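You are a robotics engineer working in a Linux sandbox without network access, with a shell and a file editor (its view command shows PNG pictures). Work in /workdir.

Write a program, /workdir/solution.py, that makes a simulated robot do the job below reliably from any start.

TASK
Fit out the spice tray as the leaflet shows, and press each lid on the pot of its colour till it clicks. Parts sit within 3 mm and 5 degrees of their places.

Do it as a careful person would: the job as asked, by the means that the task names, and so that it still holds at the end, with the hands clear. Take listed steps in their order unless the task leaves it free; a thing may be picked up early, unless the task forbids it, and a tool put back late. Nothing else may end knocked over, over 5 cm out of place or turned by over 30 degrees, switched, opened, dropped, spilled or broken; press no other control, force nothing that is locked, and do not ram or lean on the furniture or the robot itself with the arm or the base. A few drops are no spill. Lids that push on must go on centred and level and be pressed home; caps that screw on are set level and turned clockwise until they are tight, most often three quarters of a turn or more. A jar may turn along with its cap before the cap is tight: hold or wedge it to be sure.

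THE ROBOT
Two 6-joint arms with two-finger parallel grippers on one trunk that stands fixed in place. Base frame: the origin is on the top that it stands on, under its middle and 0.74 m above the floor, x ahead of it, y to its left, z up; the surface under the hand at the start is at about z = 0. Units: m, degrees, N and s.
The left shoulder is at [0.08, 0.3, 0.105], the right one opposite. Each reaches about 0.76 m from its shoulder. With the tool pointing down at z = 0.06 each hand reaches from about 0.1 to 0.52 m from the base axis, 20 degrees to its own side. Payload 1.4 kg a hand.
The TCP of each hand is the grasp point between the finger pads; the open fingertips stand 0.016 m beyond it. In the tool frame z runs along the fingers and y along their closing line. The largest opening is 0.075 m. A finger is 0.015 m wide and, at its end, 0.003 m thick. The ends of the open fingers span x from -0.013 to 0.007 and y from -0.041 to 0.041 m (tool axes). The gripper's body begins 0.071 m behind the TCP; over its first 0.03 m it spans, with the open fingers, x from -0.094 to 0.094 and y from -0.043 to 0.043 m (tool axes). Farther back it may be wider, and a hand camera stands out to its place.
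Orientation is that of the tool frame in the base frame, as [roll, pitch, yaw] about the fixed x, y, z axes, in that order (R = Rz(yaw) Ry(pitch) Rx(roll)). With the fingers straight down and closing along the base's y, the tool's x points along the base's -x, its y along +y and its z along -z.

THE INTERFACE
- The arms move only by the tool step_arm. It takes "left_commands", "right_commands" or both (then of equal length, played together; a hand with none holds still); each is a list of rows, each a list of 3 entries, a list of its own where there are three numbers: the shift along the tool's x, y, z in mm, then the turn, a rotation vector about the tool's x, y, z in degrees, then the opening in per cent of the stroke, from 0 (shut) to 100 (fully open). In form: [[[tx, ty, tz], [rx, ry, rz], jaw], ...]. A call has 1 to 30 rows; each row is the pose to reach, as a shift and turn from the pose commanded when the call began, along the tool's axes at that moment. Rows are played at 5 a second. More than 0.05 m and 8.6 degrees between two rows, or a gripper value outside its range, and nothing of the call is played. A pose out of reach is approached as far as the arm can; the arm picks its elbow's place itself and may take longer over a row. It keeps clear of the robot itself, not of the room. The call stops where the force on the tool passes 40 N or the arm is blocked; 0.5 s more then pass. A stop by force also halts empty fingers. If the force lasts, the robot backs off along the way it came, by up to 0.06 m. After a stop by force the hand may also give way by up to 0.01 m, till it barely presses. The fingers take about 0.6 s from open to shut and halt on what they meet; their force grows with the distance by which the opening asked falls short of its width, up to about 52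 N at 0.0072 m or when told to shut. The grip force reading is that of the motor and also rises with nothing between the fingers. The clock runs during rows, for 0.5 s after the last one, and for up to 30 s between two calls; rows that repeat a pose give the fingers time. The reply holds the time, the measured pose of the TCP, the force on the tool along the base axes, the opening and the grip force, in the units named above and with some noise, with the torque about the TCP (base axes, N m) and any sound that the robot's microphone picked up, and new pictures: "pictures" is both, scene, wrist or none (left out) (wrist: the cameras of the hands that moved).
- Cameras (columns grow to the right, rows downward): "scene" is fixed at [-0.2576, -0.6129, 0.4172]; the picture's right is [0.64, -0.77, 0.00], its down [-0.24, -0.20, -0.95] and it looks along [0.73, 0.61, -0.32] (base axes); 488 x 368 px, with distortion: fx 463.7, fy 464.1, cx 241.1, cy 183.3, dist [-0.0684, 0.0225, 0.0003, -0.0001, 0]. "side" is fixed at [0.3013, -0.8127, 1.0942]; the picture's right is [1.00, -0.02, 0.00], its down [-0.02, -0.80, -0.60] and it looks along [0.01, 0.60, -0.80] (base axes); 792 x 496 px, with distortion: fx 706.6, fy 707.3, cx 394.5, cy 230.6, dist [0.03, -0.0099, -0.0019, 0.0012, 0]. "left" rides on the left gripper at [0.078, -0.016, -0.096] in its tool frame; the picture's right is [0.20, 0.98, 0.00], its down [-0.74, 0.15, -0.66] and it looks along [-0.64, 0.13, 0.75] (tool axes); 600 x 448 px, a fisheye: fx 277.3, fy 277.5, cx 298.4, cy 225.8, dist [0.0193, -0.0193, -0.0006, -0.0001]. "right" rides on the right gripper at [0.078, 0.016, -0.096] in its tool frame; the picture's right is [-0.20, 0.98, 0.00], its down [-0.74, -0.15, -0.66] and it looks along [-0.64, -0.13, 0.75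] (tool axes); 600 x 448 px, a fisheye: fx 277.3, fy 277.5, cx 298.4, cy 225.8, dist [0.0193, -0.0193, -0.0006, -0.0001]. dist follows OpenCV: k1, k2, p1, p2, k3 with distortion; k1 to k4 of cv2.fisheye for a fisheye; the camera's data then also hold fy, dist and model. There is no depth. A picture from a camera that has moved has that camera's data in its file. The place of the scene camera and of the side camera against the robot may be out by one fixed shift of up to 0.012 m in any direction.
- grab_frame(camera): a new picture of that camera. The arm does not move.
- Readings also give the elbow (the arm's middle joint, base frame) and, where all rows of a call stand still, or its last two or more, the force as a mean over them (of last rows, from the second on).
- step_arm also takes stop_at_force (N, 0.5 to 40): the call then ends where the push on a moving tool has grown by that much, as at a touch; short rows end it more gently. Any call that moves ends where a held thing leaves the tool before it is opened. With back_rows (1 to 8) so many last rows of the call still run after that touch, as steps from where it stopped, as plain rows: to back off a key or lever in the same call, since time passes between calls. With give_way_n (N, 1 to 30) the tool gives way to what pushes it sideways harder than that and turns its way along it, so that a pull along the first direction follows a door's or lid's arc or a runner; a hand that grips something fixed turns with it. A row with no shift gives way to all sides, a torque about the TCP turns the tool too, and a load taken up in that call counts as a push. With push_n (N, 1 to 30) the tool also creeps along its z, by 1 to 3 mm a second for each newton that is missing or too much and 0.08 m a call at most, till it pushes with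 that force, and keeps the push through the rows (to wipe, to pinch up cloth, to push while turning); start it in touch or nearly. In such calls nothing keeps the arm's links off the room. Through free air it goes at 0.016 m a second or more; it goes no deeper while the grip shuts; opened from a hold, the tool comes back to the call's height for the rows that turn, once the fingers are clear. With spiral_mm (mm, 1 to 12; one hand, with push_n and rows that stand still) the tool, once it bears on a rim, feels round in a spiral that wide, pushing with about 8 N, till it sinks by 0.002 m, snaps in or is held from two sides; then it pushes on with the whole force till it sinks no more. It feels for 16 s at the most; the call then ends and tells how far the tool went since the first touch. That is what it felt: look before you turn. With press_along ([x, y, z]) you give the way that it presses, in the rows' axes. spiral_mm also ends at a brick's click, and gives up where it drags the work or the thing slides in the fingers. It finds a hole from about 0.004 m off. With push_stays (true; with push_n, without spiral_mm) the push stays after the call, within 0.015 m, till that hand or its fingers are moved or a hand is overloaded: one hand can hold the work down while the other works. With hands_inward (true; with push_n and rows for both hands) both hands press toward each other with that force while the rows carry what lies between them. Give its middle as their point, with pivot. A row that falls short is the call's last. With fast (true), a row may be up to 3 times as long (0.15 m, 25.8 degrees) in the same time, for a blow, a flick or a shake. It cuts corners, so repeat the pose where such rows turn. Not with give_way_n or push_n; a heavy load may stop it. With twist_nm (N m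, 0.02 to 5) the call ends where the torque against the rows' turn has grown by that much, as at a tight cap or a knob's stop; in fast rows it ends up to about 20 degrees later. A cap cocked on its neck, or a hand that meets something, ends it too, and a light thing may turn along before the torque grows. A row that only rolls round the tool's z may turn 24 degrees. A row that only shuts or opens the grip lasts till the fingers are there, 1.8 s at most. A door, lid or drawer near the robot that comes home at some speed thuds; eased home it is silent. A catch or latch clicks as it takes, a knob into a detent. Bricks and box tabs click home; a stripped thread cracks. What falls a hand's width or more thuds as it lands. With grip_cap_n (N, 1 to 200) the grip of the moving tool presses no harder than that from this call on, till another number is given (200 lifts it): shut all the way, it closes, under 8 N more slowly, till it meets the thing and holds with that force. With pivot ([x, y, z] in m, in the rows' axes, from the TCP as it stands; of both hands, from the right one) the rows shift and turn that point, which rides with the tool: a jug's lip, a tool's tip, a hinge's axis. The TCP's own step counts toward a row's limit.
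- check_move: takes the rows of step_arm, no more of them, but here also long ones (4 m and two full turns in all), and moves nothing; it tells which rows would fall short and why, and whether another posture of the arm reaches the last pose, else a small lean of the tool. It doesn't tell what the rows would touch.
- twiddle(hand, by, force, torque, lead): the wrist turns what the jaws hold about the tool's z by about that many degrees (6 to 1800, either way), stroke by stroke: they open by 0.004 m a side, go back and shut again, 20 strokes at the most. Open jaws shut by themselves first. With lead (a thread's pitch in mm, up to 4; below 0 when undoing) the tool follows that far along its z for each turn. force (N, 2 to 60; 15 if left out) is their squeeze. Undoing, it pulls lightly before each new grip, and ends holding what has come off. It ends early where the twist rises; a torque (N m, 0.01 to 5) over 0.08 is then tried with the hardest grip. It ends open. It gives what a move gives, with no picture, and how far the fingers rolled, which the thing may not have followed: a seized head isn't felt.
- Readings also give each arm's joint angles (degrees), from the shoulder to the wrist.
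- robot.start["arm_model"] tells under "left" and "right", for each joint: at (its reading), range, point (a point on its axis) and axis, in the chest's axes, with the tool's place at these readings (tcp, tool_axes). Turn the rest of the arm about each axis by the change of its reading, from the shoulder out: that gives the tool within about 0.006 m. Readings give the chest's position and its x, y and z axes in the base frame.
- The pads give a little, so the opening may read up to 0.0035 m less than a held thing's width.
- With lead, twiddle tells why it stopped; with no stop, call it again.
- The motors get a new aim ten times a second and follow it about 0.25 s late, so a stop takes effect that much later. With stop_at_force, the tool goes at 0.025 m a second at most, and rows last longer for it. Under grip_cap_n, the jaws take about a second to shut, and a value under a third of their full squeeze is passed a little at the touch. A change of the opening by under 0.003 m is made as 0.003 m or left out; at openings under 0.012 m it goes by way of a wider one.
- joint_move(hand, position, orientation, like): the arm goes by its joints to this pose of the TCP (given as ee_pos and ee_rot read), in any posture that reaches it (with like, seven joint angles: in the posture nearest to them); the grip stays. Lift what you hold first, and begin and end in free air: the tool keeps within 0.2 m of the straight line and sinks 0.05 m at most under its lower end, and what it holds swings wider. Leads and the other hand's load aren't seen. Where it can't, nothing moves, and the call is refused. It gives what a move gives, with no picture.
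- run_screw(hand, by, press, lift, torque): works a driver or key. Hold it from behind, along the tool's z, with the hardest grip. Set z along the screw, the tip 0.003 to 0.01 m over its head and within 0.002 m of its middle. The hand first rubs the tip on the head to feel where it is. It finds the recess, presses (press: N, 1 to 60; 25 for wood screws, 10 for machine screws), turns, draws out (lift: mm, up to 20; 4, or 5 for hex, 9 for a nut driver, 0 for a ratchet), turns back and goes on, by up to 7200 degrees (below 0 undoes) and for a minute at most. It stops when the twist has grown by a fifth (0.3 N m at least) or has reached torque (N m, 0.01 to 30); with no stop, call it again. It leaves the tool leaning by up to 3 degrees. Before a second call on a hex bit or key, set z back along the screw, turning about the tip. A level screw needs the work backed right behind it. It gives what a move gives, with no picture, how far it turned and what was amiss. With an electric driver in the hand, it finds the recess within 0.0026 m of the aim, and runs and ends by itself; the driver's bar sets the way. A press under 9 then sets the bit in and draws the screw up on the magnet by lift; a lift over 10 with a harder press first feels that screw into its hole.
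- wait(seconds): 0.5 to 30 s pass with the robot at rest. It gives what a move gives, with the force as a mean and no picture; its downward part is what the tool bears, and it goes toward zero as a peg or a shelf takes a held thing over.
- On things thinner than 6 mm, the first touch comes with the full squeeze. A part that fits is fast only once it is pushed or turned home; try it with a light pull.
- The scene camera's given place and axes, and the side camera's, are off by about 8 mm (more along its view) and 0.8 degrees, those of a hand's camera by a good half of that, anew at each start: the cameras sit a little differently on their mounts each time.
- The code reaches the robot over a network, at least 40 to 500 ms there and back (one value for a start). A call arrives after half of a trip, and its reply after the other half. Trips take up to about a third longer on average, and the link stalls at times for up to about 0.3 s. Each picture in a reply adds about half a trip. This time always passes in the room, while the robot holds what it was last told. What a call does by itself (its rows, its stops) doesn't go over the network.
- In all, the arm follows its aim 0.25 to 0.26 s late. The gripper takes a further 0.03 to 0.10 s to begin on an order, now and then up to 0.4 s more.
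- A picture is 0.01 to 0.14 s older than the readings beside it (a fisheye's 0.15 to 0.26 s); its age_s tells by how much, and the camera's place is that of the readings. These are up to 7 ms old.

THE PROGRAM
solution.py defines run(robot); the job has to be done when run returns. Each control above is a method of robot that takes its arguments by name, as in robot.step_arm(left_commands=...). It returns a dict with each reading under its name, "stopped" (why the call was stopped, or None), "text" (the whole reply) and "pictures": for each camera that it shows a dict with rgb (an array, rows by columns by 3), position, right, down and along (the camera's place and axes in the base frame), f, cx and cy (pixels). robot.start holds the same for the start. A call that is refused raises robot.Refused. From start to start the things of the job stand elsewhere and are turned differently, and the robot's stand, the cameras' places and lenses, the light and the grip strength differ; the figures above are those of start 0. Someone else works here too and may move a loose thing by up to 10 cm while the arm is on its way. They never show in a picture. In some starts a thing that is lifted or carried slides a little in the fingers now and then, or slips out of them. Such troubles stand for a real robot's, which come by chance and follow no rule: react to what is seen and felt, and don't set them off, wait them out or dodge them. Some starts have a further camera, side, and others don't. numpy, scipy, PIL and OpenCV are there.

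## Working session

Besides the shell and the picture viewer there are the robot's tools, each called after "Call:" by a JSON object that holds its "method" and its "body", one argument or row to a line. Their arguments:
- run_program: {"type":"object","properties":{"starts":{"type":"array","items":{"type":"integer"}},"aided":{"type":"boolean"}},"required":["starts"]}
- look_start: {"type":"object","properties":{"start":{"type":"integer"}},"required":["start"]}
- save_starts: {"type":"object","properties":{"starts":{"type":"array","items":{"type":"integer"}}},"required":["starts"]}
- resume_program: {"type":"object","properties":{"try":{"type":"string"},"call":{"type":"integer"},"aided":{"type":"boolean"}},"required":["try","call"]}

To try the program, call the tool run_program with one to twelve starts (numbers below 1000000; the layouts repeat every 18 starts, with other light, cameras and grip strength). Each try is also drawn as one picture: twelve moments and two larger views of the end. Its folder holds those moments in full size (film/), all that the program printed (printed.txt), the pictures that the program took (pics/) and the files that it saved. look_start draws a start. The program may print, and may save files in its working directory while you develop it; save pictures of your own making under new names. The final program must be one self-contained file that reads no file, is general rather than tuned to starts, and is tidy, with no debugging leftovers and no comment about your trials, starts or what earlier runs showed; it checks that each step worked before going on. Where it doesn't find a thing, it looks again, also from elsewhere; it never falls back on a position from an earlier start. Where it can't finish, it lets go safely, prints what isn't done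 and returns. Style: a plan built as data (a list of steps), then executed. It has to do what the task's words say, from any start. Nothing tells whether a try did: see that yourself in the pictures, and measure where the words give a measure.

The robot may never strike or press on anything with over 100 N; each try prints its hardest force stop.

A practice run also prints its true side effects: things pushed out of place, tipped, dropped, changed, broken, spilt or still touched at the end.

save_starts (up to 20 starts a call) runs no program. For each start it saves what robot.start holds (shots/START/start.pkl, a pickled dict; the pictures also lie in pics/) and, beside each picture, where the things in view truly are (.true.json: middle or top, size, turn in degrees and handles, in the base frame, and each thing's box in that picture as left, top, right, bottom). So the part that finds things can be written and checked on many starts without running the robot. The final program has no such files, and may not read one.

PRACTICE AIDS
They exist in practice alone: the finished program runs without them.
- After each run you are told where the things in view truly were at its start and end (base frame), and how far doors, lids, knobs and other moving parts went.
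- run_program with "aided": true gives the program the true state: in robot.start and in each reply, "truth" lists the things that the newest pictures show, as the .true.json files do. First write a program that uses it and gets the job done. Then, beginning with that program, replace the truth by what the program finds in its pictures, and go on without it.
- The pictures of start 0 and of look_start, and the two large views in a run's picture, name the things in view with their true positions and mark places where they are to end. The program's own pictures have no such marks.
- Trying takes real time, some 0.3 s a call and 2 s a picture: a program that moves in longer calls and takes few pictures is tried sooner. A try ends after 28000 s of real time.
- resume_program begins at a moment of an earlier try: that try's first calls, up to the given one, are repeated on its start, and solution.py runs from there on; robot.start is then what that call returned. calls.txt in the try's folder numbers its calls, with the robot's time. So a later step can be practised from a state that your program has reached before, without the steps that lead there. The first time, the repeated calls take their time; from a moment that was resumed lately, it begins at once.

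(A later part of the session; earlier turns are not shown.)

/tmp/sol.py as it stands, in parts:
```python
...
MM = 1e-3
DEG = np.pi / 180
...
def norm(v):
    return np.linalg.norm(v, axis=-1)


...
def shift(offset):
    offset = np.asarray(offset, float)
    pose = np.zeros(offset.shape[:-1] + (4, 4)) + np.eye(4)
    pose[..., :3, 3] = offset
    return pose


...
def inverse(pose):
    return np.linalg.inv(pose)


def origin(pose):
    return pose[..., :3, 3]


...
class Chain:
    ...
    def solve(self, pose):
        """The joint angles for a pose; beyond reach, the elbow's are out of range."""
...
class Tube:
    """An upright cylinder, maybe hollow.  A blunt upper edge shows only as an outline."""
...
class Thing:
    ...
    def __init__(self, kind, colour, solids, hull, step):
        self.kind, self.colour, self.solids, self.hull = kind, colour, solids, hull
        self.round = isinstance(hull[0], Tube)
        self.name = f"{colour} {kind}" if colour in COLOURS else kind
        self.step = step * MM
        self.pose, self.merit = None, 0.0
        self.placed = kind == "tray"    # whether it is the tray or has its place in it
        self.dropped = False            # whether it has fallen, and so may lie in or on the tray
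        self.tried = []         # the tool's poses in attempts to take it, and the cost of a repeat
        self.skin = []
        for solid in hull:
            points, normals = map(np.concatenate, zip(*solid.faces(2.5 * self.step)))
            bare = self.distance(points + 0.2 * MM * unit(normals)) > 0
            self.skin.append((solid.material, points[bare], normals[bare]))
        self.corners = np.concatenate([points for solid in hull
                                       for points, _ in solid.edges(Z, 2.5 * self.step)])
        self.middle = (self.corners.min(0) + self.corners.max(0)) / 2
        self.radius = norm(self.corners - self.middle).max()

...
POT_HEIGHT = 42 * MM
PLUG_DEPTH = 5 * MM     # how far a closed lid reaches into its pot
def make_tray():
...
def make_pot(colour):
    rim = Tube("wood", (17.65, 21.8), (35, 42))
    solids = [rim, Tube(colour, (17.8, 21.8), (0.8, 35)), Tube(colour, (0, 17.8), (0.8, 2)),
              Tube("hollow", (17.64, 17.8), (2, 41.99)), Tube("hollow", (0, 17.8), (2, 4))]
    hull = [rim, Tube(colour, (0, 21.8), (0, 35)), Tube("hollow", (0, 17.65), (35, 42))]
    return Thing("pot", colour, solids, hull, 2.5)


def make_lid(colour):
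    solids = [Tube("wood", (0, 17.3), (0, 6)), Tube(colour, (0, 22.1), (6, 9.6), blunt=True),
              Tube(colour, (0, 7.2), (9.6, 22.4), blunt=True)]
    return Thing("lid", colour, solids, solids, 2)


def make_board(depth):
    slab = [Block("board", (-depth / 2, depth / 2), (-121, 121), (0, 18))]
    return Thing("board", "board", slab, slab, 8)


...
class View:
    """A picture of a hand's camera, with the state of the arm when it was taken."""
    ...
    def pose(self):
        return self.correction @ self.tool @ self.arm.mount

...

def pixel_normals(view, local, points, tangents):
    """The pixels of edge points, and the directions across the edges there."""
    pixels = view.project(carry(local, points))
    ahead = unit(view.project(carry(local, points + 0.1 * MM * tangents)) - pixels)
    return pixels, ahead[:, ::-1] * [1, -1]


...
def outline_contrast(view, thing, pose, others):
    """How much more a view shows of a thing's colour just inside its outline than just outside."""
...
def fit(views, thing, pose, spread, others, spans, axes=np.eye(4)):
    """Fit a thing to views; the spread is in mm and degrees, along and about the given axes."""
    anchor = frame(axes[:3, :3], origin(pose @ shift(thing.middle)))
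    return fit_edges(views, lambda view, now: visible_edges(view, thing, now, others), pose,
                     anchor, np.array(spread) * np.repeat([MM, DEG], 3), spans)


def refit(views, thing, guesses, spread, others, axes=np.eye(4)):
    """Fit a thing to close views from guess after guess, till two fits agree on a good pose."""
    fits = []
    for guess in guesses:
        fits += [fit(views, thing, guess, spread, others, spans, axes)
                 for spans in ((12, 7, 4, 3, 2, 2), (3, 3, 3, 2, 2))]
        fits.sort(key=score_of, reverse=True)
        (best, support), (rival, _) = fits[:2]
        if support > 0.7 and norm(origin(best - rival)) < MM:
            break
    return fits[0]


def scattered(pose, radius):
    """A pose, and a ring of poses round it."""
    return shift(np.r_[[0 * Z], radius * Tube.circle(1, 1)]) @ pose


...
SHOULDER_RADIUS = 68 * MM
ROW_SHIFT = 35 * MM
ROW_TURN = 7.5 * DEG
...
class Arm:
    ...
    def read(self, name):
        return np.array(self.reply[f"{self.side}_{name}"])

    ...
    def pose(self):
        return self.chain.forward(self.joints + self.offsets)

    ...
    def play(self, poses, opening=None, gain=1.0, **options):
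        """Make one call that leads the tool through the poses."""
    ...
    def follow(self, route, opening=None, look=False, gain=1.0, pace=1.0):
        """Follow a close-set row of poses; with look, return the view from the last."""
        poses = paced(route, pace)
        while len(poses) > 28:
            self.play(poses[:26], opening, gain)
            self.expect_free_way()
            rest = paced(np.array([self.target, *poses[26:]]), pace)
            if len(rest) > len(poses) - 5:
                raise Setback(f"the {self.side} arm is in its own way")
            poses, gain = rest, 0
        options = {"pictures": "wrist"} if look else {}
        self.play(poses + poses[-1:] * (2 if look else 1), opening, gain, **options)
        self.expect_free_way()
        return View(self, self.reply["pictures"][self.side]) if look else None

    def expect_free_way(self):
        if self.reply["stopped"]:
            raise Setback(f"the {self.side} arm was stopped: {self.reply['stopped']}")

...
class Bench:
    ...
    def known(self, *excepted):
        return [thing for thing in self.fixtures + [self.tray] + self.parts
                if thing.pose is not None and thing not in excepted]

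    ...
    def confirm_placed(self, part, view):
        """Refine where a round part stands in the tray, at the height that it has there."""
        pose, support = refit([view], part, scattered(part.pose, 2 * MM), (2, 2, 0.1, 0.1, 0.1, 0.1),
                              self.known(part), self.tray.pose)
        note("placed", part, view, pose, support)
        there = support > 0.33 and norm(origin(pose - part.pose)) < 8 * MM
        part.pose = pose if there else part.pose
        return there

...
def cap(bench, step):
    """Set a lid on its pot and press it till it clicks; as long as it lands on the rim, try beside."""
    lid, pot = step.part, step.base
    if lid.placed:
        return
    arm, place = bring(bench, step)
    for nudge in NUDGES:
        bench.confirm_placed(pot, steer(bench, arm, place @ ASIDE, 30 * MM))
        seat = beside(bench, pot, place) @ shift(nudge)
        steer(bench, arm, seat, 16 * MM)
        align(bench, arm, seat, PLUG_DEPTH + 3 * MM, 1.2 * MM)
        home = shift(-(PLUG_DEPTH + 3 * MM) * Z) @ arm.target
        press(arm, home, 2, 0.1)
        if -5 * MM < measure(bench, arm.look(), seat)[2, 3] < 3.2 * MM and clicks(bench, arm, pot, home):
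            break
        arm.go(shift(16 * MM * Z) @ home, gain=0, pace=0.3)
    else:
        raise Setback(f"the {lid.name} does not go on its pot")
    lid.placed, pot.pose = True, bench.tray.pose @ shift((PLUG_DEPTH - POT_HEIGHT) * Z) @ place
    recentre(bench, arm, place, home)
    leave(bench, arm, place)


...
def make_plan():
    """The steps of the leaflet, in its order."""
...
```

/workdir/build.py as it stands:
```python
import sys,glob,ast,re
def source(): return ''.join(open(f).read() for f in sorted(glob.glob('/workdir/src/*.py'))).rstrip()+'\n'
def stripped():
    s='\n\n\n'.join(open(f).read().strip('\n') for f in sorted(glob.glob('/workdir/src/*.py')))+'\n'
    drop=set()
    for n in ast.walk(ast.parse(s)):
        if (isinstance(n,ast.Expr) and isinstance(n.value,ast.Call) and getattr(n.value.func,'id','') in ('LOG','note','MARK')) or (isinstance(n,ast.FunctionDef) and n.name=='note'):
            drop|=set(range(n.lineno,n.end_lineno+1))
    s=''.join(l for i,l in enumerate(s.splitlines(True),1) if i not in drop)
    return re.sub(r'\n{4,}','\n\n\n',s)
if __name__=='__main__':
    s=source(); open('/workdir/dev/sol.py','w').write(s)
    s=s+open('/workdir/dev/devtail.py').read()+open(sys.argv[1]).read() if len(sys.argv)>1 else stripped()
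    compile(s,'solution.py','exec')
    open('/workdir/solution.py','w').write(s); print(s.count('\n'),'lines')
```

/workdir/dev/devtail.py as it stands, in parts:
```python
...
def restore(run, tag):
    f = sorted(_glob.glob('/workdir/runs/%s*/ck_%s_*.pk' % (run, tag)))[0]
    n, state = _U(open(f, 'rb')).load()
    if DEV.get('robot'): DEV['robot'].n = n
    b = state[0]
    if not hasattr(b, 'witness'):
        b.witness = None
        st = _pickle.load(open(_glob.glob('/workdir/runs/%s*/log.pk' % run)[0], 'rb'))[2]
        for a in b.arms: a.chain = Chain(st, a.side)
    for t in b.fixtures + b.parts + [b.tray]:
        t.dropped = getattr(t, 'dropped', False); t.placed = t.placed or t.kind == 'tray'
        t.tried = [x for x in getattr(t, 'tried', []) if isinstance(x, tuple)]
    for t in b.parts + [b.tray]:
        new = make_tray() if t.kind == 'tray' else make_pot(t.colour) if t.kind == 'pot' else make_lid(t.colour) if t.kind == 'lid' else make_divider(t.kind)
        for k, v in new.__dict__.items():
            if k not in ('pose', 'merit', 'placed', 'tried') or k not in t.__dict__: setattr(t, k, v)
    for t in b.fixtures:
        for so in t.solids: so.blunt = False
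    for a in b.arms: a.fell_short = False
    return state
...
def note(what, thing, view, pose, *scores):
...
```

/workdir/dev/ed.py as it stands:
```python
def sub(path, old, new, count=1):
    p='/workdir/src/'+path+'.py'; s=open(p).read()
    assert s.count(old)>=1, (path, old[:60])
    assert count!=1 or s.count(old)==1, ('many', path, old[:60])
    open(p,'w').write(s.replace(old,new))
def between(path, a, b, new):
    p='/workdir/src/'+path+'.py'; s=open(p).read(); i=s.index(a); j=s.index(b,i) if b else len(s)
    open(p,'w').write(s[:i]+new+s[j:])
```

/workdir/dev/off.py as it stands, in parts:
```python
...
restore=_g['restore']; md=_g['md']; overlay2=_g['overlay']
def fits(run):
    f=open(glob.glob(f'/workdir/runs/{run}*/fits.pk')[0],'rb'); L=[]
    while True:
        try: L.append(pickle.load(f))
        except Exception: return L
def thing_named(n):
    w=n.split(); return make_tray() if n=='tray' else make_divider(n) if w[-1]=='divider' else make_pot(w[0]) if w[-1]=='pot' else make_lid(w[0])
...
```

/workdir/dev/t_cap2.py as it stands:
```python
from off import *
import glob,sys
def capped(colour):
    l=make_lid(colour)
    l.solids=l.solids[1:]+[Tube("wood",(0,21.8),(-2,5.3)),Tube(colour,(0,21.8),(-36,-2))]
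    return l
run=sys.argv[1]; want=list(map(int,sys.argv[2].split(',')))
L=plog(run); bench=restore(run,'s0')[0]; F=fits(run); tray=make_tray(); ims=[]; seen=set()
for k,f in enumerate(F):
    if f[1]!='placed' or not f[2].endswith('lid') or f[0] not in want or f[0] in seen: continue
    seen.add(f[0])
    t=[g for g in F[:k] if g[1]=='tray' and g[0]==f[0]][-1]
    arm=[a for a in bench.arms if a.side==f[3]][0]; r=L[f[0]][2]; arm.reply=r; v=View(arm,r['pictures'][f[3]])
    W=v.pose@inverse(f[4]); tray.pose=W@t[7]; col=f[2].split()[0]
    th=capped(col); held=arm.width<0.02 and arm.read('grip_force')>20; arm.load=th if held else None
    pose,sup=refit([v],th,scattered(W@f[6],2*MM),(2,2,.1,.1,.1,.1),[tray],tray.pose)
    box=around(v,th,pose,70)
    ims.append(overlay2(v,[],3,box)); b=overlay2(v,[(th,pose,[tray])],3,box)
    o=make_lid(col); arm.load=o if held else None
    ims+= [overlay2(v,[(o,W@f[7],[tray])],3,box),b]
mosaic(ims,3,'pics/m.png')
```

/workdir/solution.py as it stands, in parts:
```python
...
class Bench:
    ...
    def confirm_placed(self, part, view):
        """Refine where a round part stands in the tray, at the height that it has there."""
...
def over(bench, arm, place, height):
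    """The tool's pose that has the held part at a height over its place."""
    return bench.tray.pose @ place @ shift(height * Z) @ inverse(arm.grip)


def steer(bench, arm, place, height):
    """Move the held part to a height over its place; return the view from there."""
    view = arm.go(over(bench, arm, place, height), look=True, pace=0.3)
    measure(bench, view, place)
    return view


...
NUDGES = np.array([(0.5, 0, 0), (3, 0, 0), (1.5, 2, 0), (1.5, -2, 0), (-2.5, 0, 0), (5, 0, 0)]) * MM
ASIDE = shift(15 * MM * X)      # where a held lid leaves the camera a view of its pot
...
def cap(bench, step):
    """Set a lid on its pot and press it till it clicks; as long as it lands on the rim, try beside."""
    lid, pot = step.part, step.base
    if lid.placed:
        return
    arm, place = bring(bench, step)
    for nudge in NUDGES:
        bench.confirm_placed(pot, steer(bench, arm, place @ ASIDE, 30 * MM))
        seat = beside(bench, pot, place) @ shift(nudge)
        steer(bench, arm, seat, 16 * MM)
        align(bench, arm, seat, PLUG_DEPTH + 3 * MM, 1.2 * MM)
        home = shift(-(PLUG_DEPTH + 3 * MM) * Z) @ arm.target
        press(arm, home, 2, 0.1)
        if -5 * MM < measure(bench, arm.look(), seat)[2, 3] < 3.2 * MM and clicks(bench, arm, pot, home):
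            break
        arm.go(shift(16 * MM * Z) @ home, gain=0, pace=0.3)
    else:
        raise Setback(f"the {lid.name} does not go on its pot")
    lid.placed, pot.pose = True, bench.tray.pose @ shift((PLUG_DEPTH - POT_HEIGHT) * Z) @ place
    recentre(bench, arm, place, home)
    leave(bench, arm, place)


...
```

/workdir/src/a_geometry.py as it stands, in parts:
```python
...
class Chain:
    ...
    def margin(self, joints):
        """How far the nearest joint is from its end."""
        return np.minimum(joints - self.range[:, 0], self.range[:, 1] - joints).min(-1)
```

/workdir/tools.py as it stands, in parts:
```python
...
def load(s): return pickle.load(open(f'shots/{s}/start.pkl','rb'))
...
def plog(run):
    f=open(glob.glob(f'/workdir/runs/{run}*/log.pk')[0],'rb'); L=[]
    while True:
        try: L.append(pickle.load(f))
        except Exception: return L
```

View /workdir/pics/m.png

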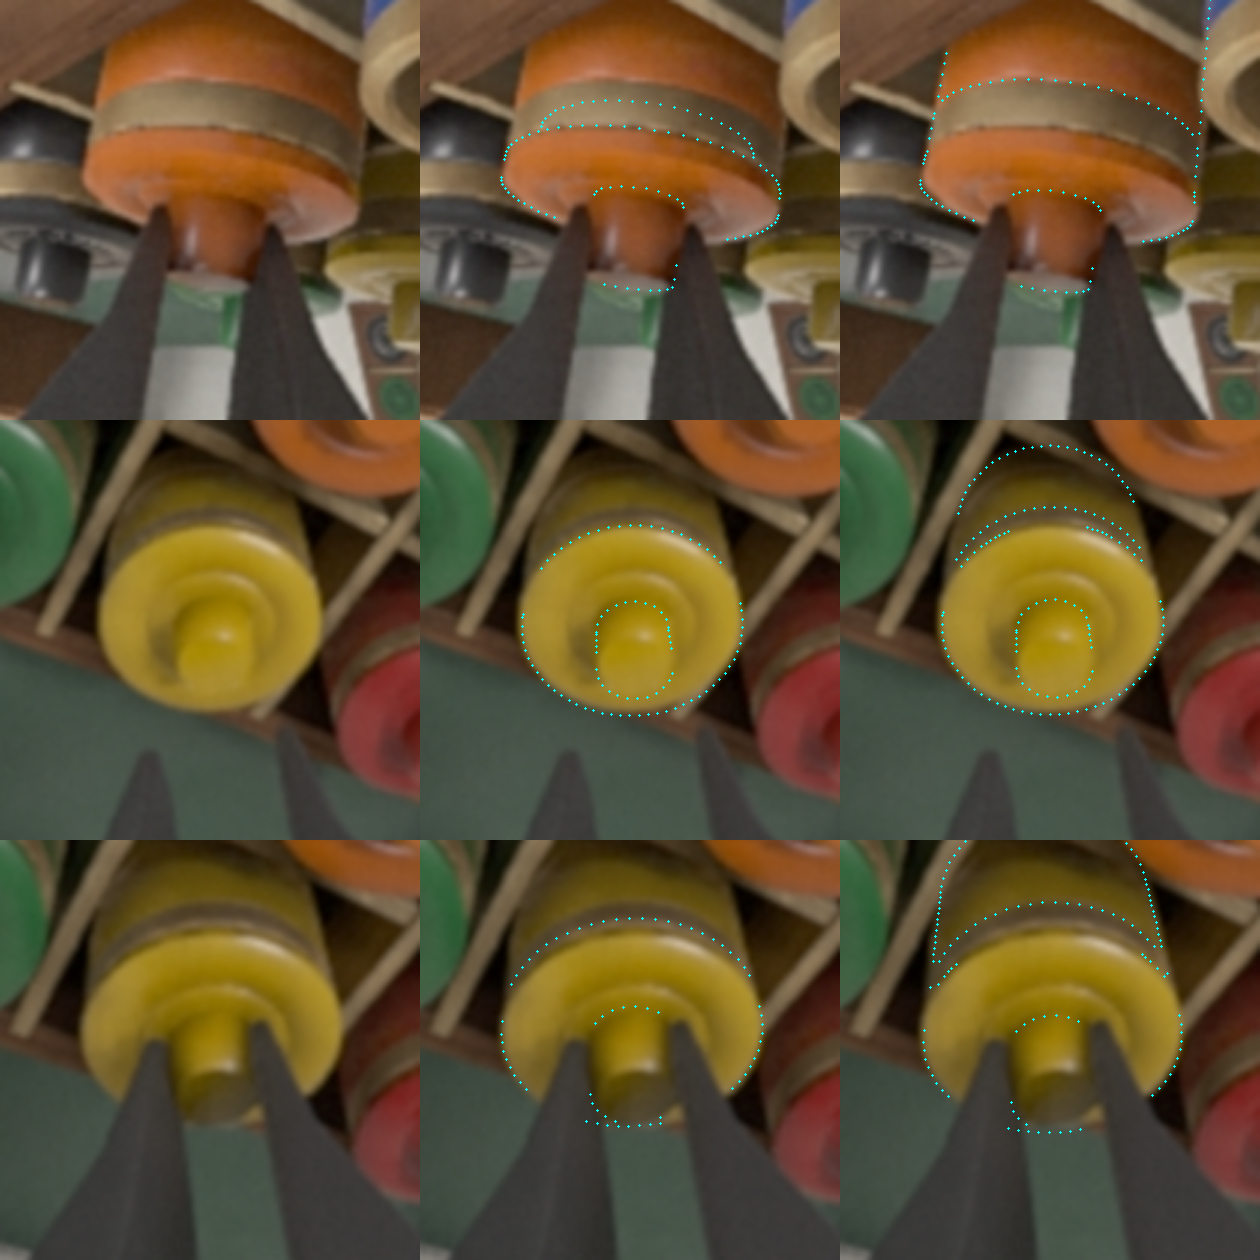

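```bash
cd /workdir/dev; sed -i 's/(-2,5.3)/(-2,6)/' t_cap.py t_cap2.py; (python t_cap.py 044_start121,044_start119,044_start120,044_start122,043_start111,043_start112,043_start113 a > /tmp/a.txt &  python t_cap.py 044_start123,044_start124,044_start126,043_start114,043_start115,043_start116,043_start117,043_start118 b > /tmp/b.txt; wait); cat > /tmp/cmp.py <<'E'
import pickle,numpy as np
np.set_printoptions(precision=2,suppress=True)
O=pickle.load(open('/tmp/cap_a.pk','rb'))+pickle.load(open('/tmp/cap_b.pk','rb'))
# pairs of looks between which the pot was not moved: last held look -> later free looks; successive free looks
from collections import defaultdict
G=defaultdict(list)
for o in O: G[o[0],o[2]].append(o)
D=defaultdict(list)
for (run,col),l in G.items():
    for a,b in zip(l,l[1:]):
        if a[1]!=b[1] and not b[3]: D[col].append((np.linalg.norm(a[4]-b[4]),np.linalg.norm(a[6]-b[6]),b[5],b[7])); 
for c,d in D.items():
    d=np.array(d); print(c,len(d),'old',np.percentile(d[:,0],[50,90,100]),'new',np.percentile(d[:,1],[50,90,100]),'sup',np.percentile(d[:,2],[0,10,50]),np.percentile(d[:,3],[0,10,50]))
print('held diff',np.percentile([np.linalg.norm(o[4]-o[6]) for o in O if o[3]],[50,90,100]),'free',np.percentile([np.linalg.norm(o[4]-o[6]) for o in O if not o[3]],[50,90,100]))
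print('held sup',np.percentile([o[7] for o in O if o[3]],[0,10,50]))
E
python /tmp/cmp.py; grep -c . /tmp/a.txt /tmp/b.txt; grep -h '\*\*\*' /tmp/a.txt /tmp/b.txt | grep -v "start121.*black" | head -50
```

```text
green 31 old [0.55 1.43 1.92] new [0.4  1.3  1.72] sup [0.37 0.41 0.54] [0.5  0.58 0.65]
yellow 25 old [0.78 1.64 2.21] new [0.56 1.5  2.04] sup [0.44 0.45 0.51] [0.34 0.36 0.44]
red 23 old [0.65 1.64 1.93] new [0.3  1.65 1.85] sup [0.51 0.55 0.64] [0.6  0.68 0.72]
black 41 old [0.53 2.92 3.13] new [0.38 1.26 3.69] sup [0.42 0.46 0.52] [0.52 0.54 0.62]
orange 19 old [0.53 1.74 3.53] new [0.49 2.12 3.39] sup [0.45 0.47 0.57] [0.53 0.54 0.63]
blue 29 old [0.79 1.42 2.97] new [0.62 1.46 3.69] sup [0.49 0.55 0.62] [0.6  0.64 0.73]
held diff [0.15 1.16 3.33] free [0.22 1.67 3.04]
held sup [0.39 0.54 0.68]
/tmp/a.txt:242
/tmp/b.txt:262
044_start121 314 green True [-0.84 -0.67] 0.57 [-1.97 -1.19] 0.65 ***
044_start121 336 yellow True [-1.16 -2.79] 0.79 [-0.03 -1.51] 0.53 ***
044_start121 410 orange True [-2.47 -1.87] 0.67 [-1.27 -0.96] 0.65 ***
044_start121 416 orange True [-0.51 -2.46] 0.67 [ 1.16 -1.58] 0.63 ***
044_start121 421 orange True [ 0.67 -0.76] 0.62 [2.06 0.21] 0.61 ***
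044_start121 480 green False [-1.57 -0.33] 0.42 [-0.31 -0.89] 0.62 ***
044_start121 495 yellow True [-0.92 -0.75] 0.61 [-1.54  0.94] 0.40 ***
044_start121 503 yellow False [1.09 0.43] 0.54 [0.18 1.84] 0.35 ***
044_start119 360 yellow True [-0.57  3.26] 0.68 [0.37 4.19] 0.65 ***
044_start120 429 black False [-1.52  1.18] 0.63 [0.67 0.59] 0.67 ***
044_start120 429 black False [-1.48  1.23] 0.63 [0.68 0.61] 0.67 ***
044_start120 430 black False [-1.49  1.05] 0.56 [0.75 0.65] 0.60 ***
044_start120 434 black True [-2.49  1.77] 0.51 [0.77 1.06] 0.65 ***
044_start122 397 yellow True [2.98 0.6 ] 0.68 [2.44 1.75] 0.52 ***
044_start122 591 red True [ 2.3  -4.14] 0.57 [ 1.72 -2.93] 0.66 ***
043_start112 315 yellow True [ 0.47 -3.32] 0.73 [-0.34 -1.96] 0.45 ***
043_start112 494 orange False [ 1.05 -0.56] 0.48 [-0.06 -1.24] 0.56 ***
043_start113 666 yellow True [1.12 2.32] 0.50 [0.58 1.26] 0.51 ***
043_start113 676 yellow True [0.86 0.32] 0.57 [ 0.28 -0.75] 0.47 ***
044_start123 460 yellow True [-1.   -0.62] 0.71 [-2.06  0.89] 0.48 ***
044_start123 466 yellow True [ 0.48 -0.43] 0.69 [-0.53  0.92] 0.48 ***
044_start123 469 yellow False [ 1.   -0.51] 0.50 [-0.85  1.67] 0.40 ***
044_start123 494 orange True [-1.23  0.52] 0.51 [-0.14 -0.25] 0.63 ***
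044_start124 466 orange True [2.25 0.62] 0.60 [1.25 0.45] 0.70 ***
044_start124 472 orange True [ 0.05 -0.73] 0.65 [-0.97 -0.87] 0.71 ***
044_start126 291 yellow True [ 1.47 -0.25] 0.57 [0.55 1.  ] 0.41 ***
044_start126 297 yellow True [0.69 0.72] 0.63 [-0.13  1.52] 0.46 ***
044_start126 444 green False [ 2.82 -2.35] 0.41 [ 2.02 -0.89] 0.53 ***
044_start126 471 yellow True [0.93 0.92] 0.58 [-0.09  2.26] 0.43 ***
044_start126 477 yellow True [1.02 0.86] 0.63 [0.17 2.12] 0.41 ***
044_start126 485 yellow False [-0.66  1.43] 0.47 [-0.23  0.47] 0.41 ***
044_start126 494 black False [-1.49 -0.77] 0.50 [-0.66  2.15] 0.55 ***
043_start114 303 yellow True [2.05 4.55] 0.71 [2.96 3.92] 0.65 ***
043_start114 310 yellow True [0.02 1.  ] 0.71 [0.99 0.45] 0.60 ***
043_start115 297 yellow True [-0.21 -0.74] 0.68 [0.15 0.58] 0.53 ***
043_start115 511 blue True [-0.09 -4.09] 0.60 [ 0.04 -2.9 ] 0.61 ***
043_start115 518 blue True [ 0.71 -1.49] 0.71 [ 0.88 -0.39] 0.58 ***
043_start116 298 yellow True [-3.37 -1.79] 0.56 [-2.58 -0.47] 0.64 ***
043_start116 302 yellow True [-0.55 -0.5 ] 0.62 [0.16 0.7 ] 0.56 ***
043_start116 441 orange True [-1.64  2.83] 0.67 [-0.34  2.  ] 0.58 ***
043_start116 458 orange True [-1.54  0.89] 0.65 [-0.28  0.09] 0.56 ***
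043_start116 470 orange True [-1.2   0.15] 0.61 [ 0.05 -0.69] 0.52 ***
043_start117 420 orange True [-1.79  1.69] 0.70 [-0.74  0.67] 0.57 ***
043_start117 426 orange True [-0.66  0.04] 0.73 [ 0.37 -0.94] 0.55 ***
043_start118 313 yellow True [0.04 0.52] 0.63 [ 0.85 -0.46] 0.54 ***
043_start118 488 green True [ 1.86 -0.27] 0.60 [ 0.48 -1.06] 0.66 ***
```

```bash
cd /workdir; ls -d runs/*start20[0-6]; for d in runs/*start20[0-6]; do echo $d $(grep -c "placed .* lid" $d/dev.txt) $(ls $d | grep -c ck_); done; python - <<'E'
import sys; sys.path.insert(0,'/workdir/dev')
from off import *
import glob
d=sorted(glob.glob('/workdir/runs/*start20[0-6]'))[-1]; L=plog(d.split('/')[-1])
for i in range(len(L)-30,len(L)):
    if L[i][2].get('truth'): print(i,[(t['name'],t.get('centre')) for t in L[i][2]['truth']]); break
E
```

```text
runs/041_start200
runs/041_start201
runs/041_start202
runs/041_start203
runs/041_start204
runs/041_start205
runs/041_start206
runs/041_start200 0 1
runs/041_start201 0 7
runs/041_start202 0 7
runs/041_start203 0 1
runs/041_start204 0 7
runs/041_start205 0 7
runs/041_start206 0 3
70 [('spice tray', [0.358, -0.016, 0.018]), ('long divider', [0.358, -0.016, 0.022]), ('short divider', [0.415, 0.124, 0.026]), ('short divider', [0.489, 0.205, 0.032]), ('red spice pot', [0.369, -0.306, 0.039]), ('yellow spice pot', [0.342, -0.383, 0.039]), ('green spice pot', [0.223, -0.159, 0.022]), ('blue spice pot', [0.256, -0.362, 0.039]), ('orange spice pot', [0.476, -0.193, 0.039]), ('black spice pot', [0.445, -0.319, 0.039]), ('red pot lid', [0.316, 0.102, 0.03]), ('yellow pot lid', [0.216, 0.124, 0.021]), ('green pot lid', [0.296, 0.221, 0.03]), ('blue pot lid', [0.338, 0.281, 0.03]), ('orange pot lid', [0.262, 0.281, 0.03]), ('black pot lid', [0.216, 0.19, 0.021])]
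```

```bash
cd /workdir/dev; python t_cap2.py 044_start126 297,471,494
```

```text
(no output)
```

View /workdir/pics/m.png

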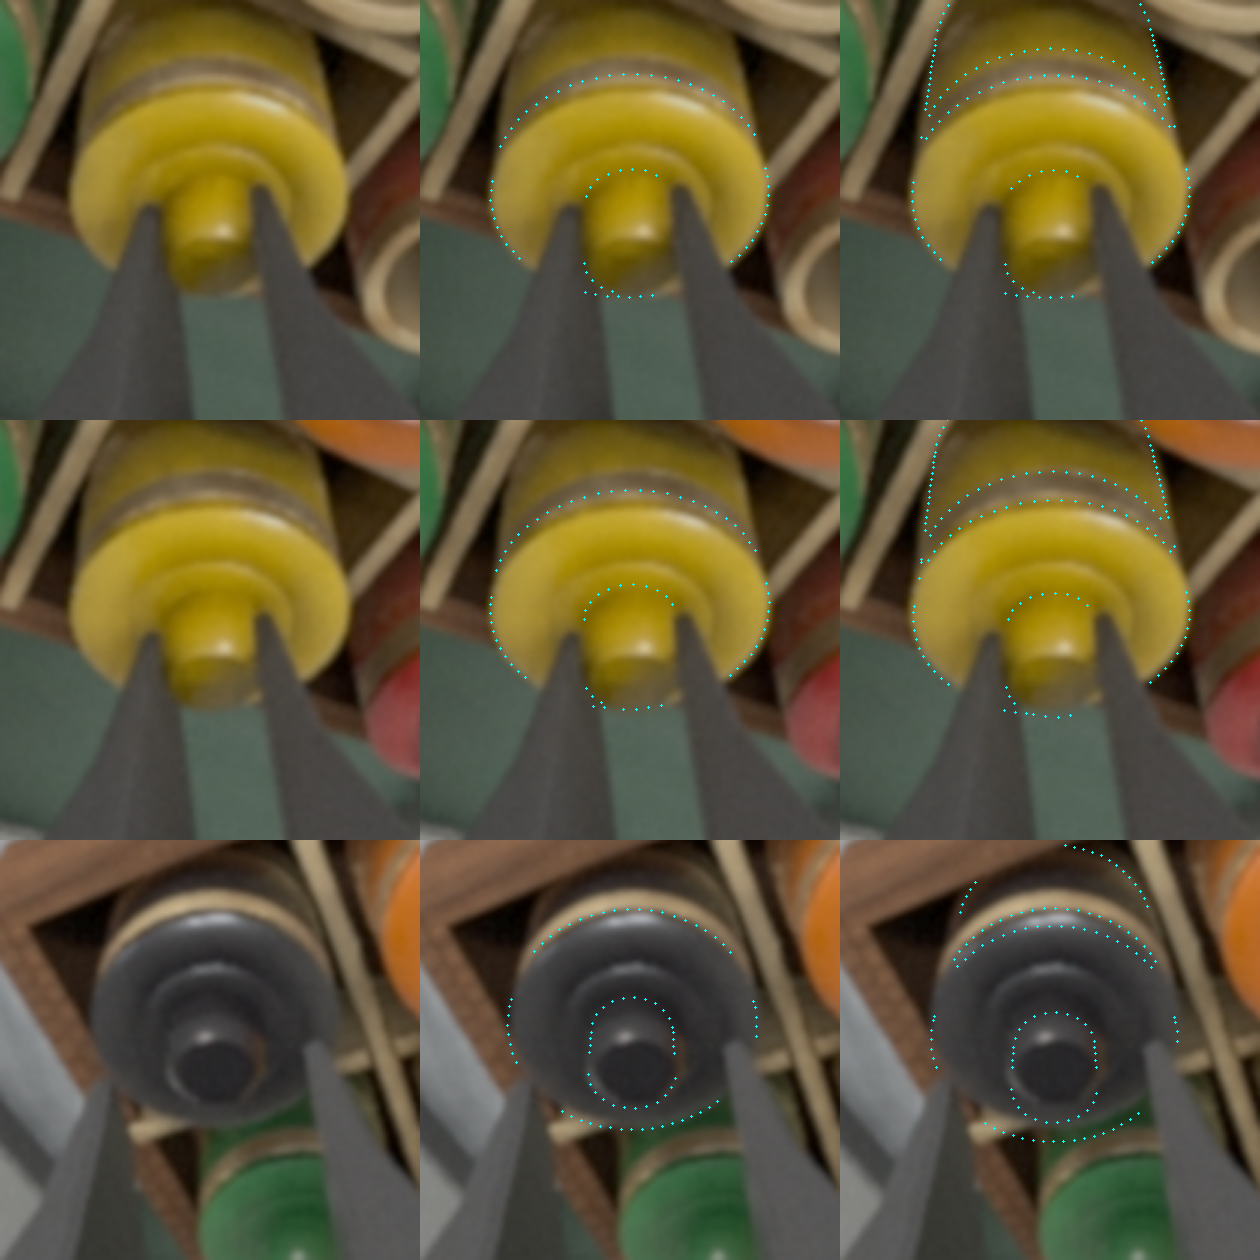

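```bash
cd /workdir; cat > dev/t_cap3.py <<'E'
from off import *
import glob,sys
def capped(colour):
    l=make_lid(colour)
    l.solids=l.solids[1:]+[Tube("wood",(0,21.8),(-2,6)),Tube(colour,(0,21.8),(-36,-2))]
    return l
out=[]
for run in sys.argv[1].split(','):
    L=plog(run); bench=restore(run,'s0')[0]
    plan=make_plan(); tray=make_tray(); F=fits(run); done=set(); last=None
    for k,f in enumerate(F):
        if f[1]!='placed' or f[0]==last: continue
        last=f[0]; kind=f[2].split()[1]
        t=[g for g in F[:k] if g[1]=='tray' and g[0]==f[0]][-1]
        arm=[a for a in bench.arms if a.side==f[3]][0]; r=L[f[0]][2]; arm.reply=r; v=View(arm,r['pictures'][f[3]])
        W=v.pose@inverse(f[4]); tray.pose=W@t[7]; col=f[2].split()[0]; done.add(f[2])
        old=[tray]
        for s in plan[:18]:
            if s.skill is tamp: continue
            s.part.pose=tray.pose@s.place; s.part.placed=True
            if s.part.name==f[2]: place=s.place
            elif s.part.name in done or not s.part.round: old.append(s.part)
        ld=[g for g in F[:k] if g[1]=='load' and g[0]==f[0]]
        res=[]
        for th in ([make_lid(col),capped(col)] if kind=='lid' else [make_pot(col)]):
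            oth=[o for o in old if not(len(th.solids)==4 and o.name==col+' pot')]
            held=arm.width<0.02 and arm.read('grip_force')>20
            arm.load=th if held and kind=='lid' else None
            if ld and kind=='pot':
                o=thing_named(ld[-1][2]); o.pose=W@ld[-1][7]; oth.append(o)
            c=[fit([v],th,g,(2,2,.1,.1,.1,.1),oth,sp,tray.pose) for g in scattered(W@f[6],2*MM) for sp in((12,7,4,3,2,2),(3,3,3,2,2))]
            res.append(np.array([[*(origin(inverse(tray.pose)@p-place)[:2]/MM),s,outline_contrast(v,th,p,oth)] for p,s in c]))
        out.append((run,f[0],f[2],held,origin(inverse(tray.pose)@W@f[7]-place)[:2]/MM,f[8][0],res))
pickle.dump(out,open('/tmp/cap3_%s.pk'%sys.argv[2],'wb'))
E
cd dev; time (python t_cap3.py 044_start121,044_start119,044_start120,044_start122,043_start112 a &  python t_cap3.py 044_start123,044_start124,044_start126,043_start116,043_start117 b; wait)
cat > /tmp/cmp3.py <<'E'
import pickle,numpy as np
np.set_printoptions(precision=2,suppress=True,linewidth=200)
O=pickle.load(open('/tmp/cap3_a.pk','rb'))+pickle.load(open('/tmp/cap3_b.pk','rb'))
from collections import defaultdict
G=defaultdict(list)
for o in O: G[o[0],o[2]].append(o)
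def pick(c,w): return c[(c[:,2]+w*c[:,3]).argmax(),:2]
for m in (0,1):
  for w in (0,.3,.6,1,2):
    D=defaultdict(list)
    for (run,name),l in G.items():
        if 'lid' not in name: continue
        for a,b in zip(l,l[1:]):
            if not b[3]: D[name].append(np.linalg.norm(pick(a[6][m],w)-pick(b[6][m],w)))
    A=np.concatenate(list(D.values()))
    print('lid model',m,'w',w,len(A),np.percentile(A,[50,75,90,97,100]),'rms %.2f'%np.sqrt((A**2).mean()),{k[:3]:round(float(np.sqrt(np.mean(np.square(v)))),2) for k,v in D.items()})
for w in (0,.3,.6,1,2):
    A=[]
    for (run,name),l in G.items():
        if 'pot' in name:
            for a,b in zip(l,l[1:]): A.append(np.linalg.norm(pick(a[6][0],w)-pick(b[6][0],w)))
    A=np.array(A); print('pot w',w,len(A),np.percentile(A,[50,75,90,97,100]),'rms %.2f'%np.sqrt((A**2).mean()))
E
python /tmp/cmp3.py
```

```text
lid model 0 w 0 114 [0.77 1.34 1.86 3.   3.47] rms 1.22 {'gre': 0.97, 'yel': 1.14, 'red': 0.96, 'bla': 1.57, 'ora': 1.28, 'blu': 1.0}
lid model 0 w 0.3 114 [0.74 1.43 2.19 3.1  3.52] rms 1.33 {'gre': 0.96, 'yel': 1.12, 'red': 0.93, 'bla': 1.9, 'ora': 1.24, 'blu': 1.0}
lid model 0 w 0.6 114 [0.76 1.42 2.19 3.1  3.52] rms 1.34 {'gre': 0.95, 'yel': 1.03, 'red': 0.93, 'bla': 1.95, 'ora': 1.27, 'blu': 1.0}
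lid model 0 w 1 114 [0.73 1.34 2.12 3.1  3.52] rms 1.29 {'gre': 0.85, 'yel': 1.01, 'red': 0.93, 'bla': 1.87, 'ora': 1.27, 'blu': 0.99}
lid model 0 w 2 114 [0.78 1.48 2.11 3.04 3.52] rms 1.32 {'gre': 1.29, 'yel': 1.03, 'red': 0.94, 'bla': 1.78, 'ora': 1.27, 'blu': 0.99}
lid model 1 w 0 114 [0.48 1.08 1.58 2.16 3.68] rms 0.98 {'gre': 0.72, 'yel': 0.95, 'red': 0.85, 'bla': 0.92, 'ora': 1.41, 'blu': 1.0}
lid model 1 w 0.3 114 [0.48 1.07 1.55 2.16 3.39] rms 0.95 {'gre': 0.72, 'yel': 1.13, 'red': 0.85, 'bla': 0.63, 'ora': 1.41, 'blu': 1.0}
lid model 1 w 0.6 114 [0.47 1.01 1.55 2.16 3.39] rms 0.95 {'gre': 0.74, 'yel': 1.12, 'red': 0.85, 'bla': 0.63, 'ora': 1.41, 'blu': 1.0}
lid model 1 w 1 114 [0.47 1.01 1.55 2.16 3.39] rms 0.95 {'gre': 0.74, 'yel': 1.12, 'red': 0.85, 'bla': 0.63, 'ora': 1.41, 'blu': 1.0}
lid model 1 w 2 114 [0.47 1.01 1.55 2.17 3.39] rms 0.94 {'gre': 0.74, 'yel': 1.09, 'red': 0.85, 'bla': 0.63, 'ora': 1.42, 'blu': 1.0}
pot w 0 65 [0.43 0.68 0.89 7.11 7.72] rms 1.81
pot w 0.3 65 [0.43 0.68 0.89 7.1  7.72] rms 1.81
pot w 0.6 65 [0.43 0.68 0.95 7.1  7.72] rms 1.81
pot w 1 65 [0.43 0.72 1.   3.51 7.72] rms 1.49
pot w 2 65 [0.43 0.69 1.   3.52 7.75] rms 1.50
real	5m21.508s
user	10m23.125s
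sys	0m3.639s
```

```bash
cat >> /tmp/cmp3.py <<'E'
print()
D=defaultdict(list)
for o in O:
    c=o[6][-1]; b=c[(c[:,2]+c[:,3]).argmax()]; D[o[2]].append(b[2:])
for k,v in sorted(D.items()):
    v=np.array(v); print(k,len(v),'sup',np.percentile(v[:,0],[0,10,50]),'con',np.percentile(v[:,1],[0,10,50]),'sum',np.percentile(v.sum(1),[0,10,50]))
for (run,name),l in G.items():
    if 'pot' in name:
        P=np.array([pick(a[6][0],1) for a in l])
        if np.ptp(P,axis=0).max()>2:
            print(run,name)
            for a in l:
                c=a[6][0]; print('   ',a[1],a[4],'%.2f'%a[5],c[(c[:,2]+c[:,3]).argmax()])
E
python /tmp/cmp3.py | tail -n +16
```

```text
black lid 70 sup [0.52 0.55 0.65] con [-0.1  0.   0.1] sum [0.58 0.63 0.71]
black pot 20 sup [0.   0.58 0.74] con [-0.14 -0.14 -0.  ] sum [0.   0.58 0.71]
blue lid 49 sup [0.6  0.65 0.72] con [0.32 0.63 0.77] sum [1.11 1.29 1.51]
blue pot 20 sup [0.54 0.6  0.66] con [-0.02  0.    0.56] sum [0.71 0.85 1.21]
green lid 51 sup [0.5  0.56 0.65] con [0.05 0.24 0.31] sum [0.7  0.86 0.97]
green pot 23 sup [0.28 0.58 0.74] con [0.   0.   0.18] sum [0.4  0.68 0.85]
orange lid 47 sup [0.52 0.54 0.63] con [0.15 0.54 0.63] sum [0.92 1.1  1.25]
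orange pot 21 sup [0.   0.61 0.67] con [0.   0.33 0.49] sum [0.   1.02 1.16]
red lid 43 sup [0.62 0.66 0.71] con [0.51 0.6  0.7 ] sum [1.18 1.27 1.41]
red pot 20 sup [0.57 0.62 0.72] con [0.   0.31 0.54] sum [0.61 1.01 1.27]
yellow lid 55 sup [0.34 0.38 0.47] con [0.61 0.64 0.7 ] sum [0.97 1.03 1.19]
yellow pot 21 sup [0.4  0.6  0.71] con [0.  0.3 0.5] sum [0.8  0.95 1.18]
044_start119 green pot
    134 [-0.56 -0.58] 0.79 [-0.55 -0.59  0.79  0.57]
    245 [-1.18 -0.74] 0.58 [-1.18 -0.74  0.58  0.14]
    258 [-4.95  5.27] 0.36 [-4.18  0.57  0.28  0.12]
    269 [-1.09 -0.77] 0.58 [-1.1  -0.75  0.58  0.09]
    285 [-2.49 -3.14] 0.66 [-2.49 -3.14  0.66  0.14]
044_start119 yellow pot
    153 [-1.77  1.18] 0.71 [-1.77  1.18  0.71  0.44]
    322 [2.88 7.34] 0.40 [2.88 7.34 0.4  0.5 ]
    350 [-0.75  3.37] 0.70 [-0.75  3.37  0.7   0.62]
043_start117 black pot
    231 [-2.74 -0.9 ] 0.70 [-2.74 -0.89  0.7   0.05]
    375 [-2.85 -1.08] 0.78 [-3.75  2.09  0.61  0.  ]
```

```bash
cd /workdir; grep -h "placed .* pot" runs/04[0234]_start*/dev.txt runs/03[5-9]_start*/dev.txt | sed 's/.*placed \([a-z]*\) pot.*\[\([0-9. ]*\)\]$/\2 \1/' | sort -n | awk '$1>0 && $1<0.5' | tr '\n' ';'; grep -h "placed .* pot" runs/04[0234]_start*/dev.txt runs/03[5-9]_start*/dev.txt | wc -l
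```

```text
0.36 green;0.38 yellow;0.4 yellow;0.41 yellow;0.44 yellow;0.47 yellow;0.48 black;417
```

```bash
cd /workdir; cat > /tmp/e.py <<'E'
import sys; sys.path.insert(0,'/workdir/dev')
from ed import *
sub('b_shapes','''        self.tried = []  ''','''        self.base = None        # the pot on which a lid is fast
        self.tried = []  ''')
sub('b_shapes','''def make_board(depth):''','''def unite(lid, pot):
    """Let a lid that is fast on its pot be seen as one thing with it."""
    lid.placed, lid.base = True, pot
    lid.solids = lid.solids[1:] + [Tube("wood", (0, 21.8), (-2, 6)), Tube(pot.colour, (0, 21.8), (-36, -2))]


def make_board(depth):''')
sub('i_skills','''    lid.placed, pot.pose = True, bench.tray.pose @ shift((PLUG_DEPTH - POT_HEIGHT) * Z) @ place
''','''    unite(lid, pot)
    pot.pose = bench.tray.pose @ shift((PLUG_DEPTH - POT_HEIGHT) * Z) @ place
''')
sub('c_vision','''        fits += [fit(views, thing, guess, spread, others, spans, axes)
                 for spans in ((12, 7, 4, 3, 2, 2), (3, 3, 3, 2, 2))]
''','''        fits += [fit(views, thing, guess, spread, others, spans, axes) for spans in CLOSE_SPANS]
''')
sub('c_vision','''def pixel_normals(view, local, points, tangents):''','''# How far to seek edges in the rounds of a fit, in pixels: from a rough guess, and from a good one.
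CLOSE_SPANS = ((12, 7, 4, 3, 2, 2), (3, 3, 3, 2, 2))


def pixel_normals(view, local, points, tangents):''')
sub('h_bench','''        pose, support = refit([view], part, scattered(part.pose, 2 * MM), (2, 2, 0.1, 0.1, 0.1, 0.1),
                              self.known(part), self.tray.pose)
        note("placed", part, view, pose, support)
        there = support > 0.33 and norm(origin(pose - part.pose)) < 8 * MM
''','''        others = self.known(part, part.base)
        fits = [fit([view], part, guess, (2, 2, 0.1, 0.1, 0.1, 0.1), others, spans, self.tray.pose)
                for guess in scattered(part.pose, 2 * MM) for spans in CLOSE_SPANS]
        pose, merit = max(((pose, support + 0.4 * outline_contrast(view, part, pose, others))
                           for pose, support in fits), key=score_of)
        note("placed", part, view, pose, merit)
        there = merit > 0.4 and norm(origin(pose - part.pose)) < 8 * MM
''')
sub('e_arm','''        options = {"pictures": "wrist"} if look else {}
''','''        if look and self.chain.solve(poses[-1])[2] < STRETCHED:
            self.play(poses + poses[-1:], opening, gain)
            self.expect_free_way()
            poses, gain = [self.target], 0
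        options = {"pictures": "wrist"} if look else {}
''')
sub('e_arm','''ROW_SHIFT = 35''','''STRETCHED = 55 * DEG    # an elbow that is bent less than this is slow to come to rest
ROW_SHIFT = 35''')
E
python /tmp/e.py; grep -n "def score_of" -A3 src/*; sed -i "s/t.dropped = getattr(t, 'dropped', False);/t.dropped = getattr(t, 'dropped', False); t.base = getattr(t, 'base', None);/" dev/devtail.py; python dev/lint.py 108; python - <<'E'
import sys; sys.path.insert(0,'/workdir/dev')
from off import *
b,_=restore('044_start119','s12'); a=b.arms[0]; print(a.joints/DEG, a.read('joint angles'), a.chain.range/DEG)
E
cat dev/x_full.py
```

```text
unused top: set()
unused methods/attrs: set() set()
unused in edges {'eye'}
2250 lines
[-23.81 -17.84 101.36  71.16  89.19   1.26] [-23.8 -17.8   0.  101.4  71.1  89.2   1.3] [[-148.    173.  ]
 [ -88.    118.  ]
 [  31.77  175.  ]
 [ -88.     88.  ]
 [   2.    178.  ]
 [-118.    118.  ]]
```

```bash
cd /workdir; cat > /tmp/e.py <<'E'
import sys; sys.path.insert(0,'/workdir/dev')
from ed import *
sub('i_skills','''    for nudge in NUDGES:
        bench.confirm_placed(pot, steer(bench, arm, place @ ASIDE, 30 * MM))
''','''    aside = place @ ASIDE if arm.margin(over(bench, arm, place @ ASIDE, 30 * MM)) > 0 else place
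    for nudge in NUDGES:
        bench.confirm_placed(pot, steer(bench, arm, aside, 30 * MM))
''')
E
python /tmp/e.py; grep -n "score_of" src/a_geometry.py; python dev/lint.py 108; python build.py dev/x_full.py; tail -20 solution.py
```

```text
19:score_of = itemgetter(1)
unused top: set()
unused methods/attrs: set() set()
unused in edges {'eye'}
2251 lines
2375 lines
def MARK(bench, plan):
    if 'robot' in DEV: checkpoint('s%d' % (24 - len(plan)), (bench, plan))
def carry_on(robot, run, k, stop=99):
    robot = _Proxy(robot); bench, plan = restore(run, 's%d' % k); plan = plan[-(24 - k):]
    MARK(bench, plan)
    while plan and 24 - len(plan) < stop and persist(bench, plan[0].skill, plan[0]):
        plan.pop(0); MARK(bench, plan)
    persist(bench, withdraw)
def old_plan(bench, k):
    plan = make_plan(); parts = list(dict.fromkeys(s.part for s in plan)); m = dict(zip(parts, bench.parts))
    return [replace(s, part=m[s.part], base=m.get(s.base)) for s in plan][k:]
def go_on(robot, run, tag, k, stop=99):
    robot = _Proxy(robot); bench, _ = restore(run, tag); plan = old_plan(bench, k)
    MARK(bench, plan)
    while plan and 24 - len(plan) < stop and persist(bench, plan[0].skill, plan[0]):
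        plan.pop(0); MARK(bench, plan)
    persist(bench, withdraw)
_run = run
def run(robot): _run(_Proxy(robot))
```

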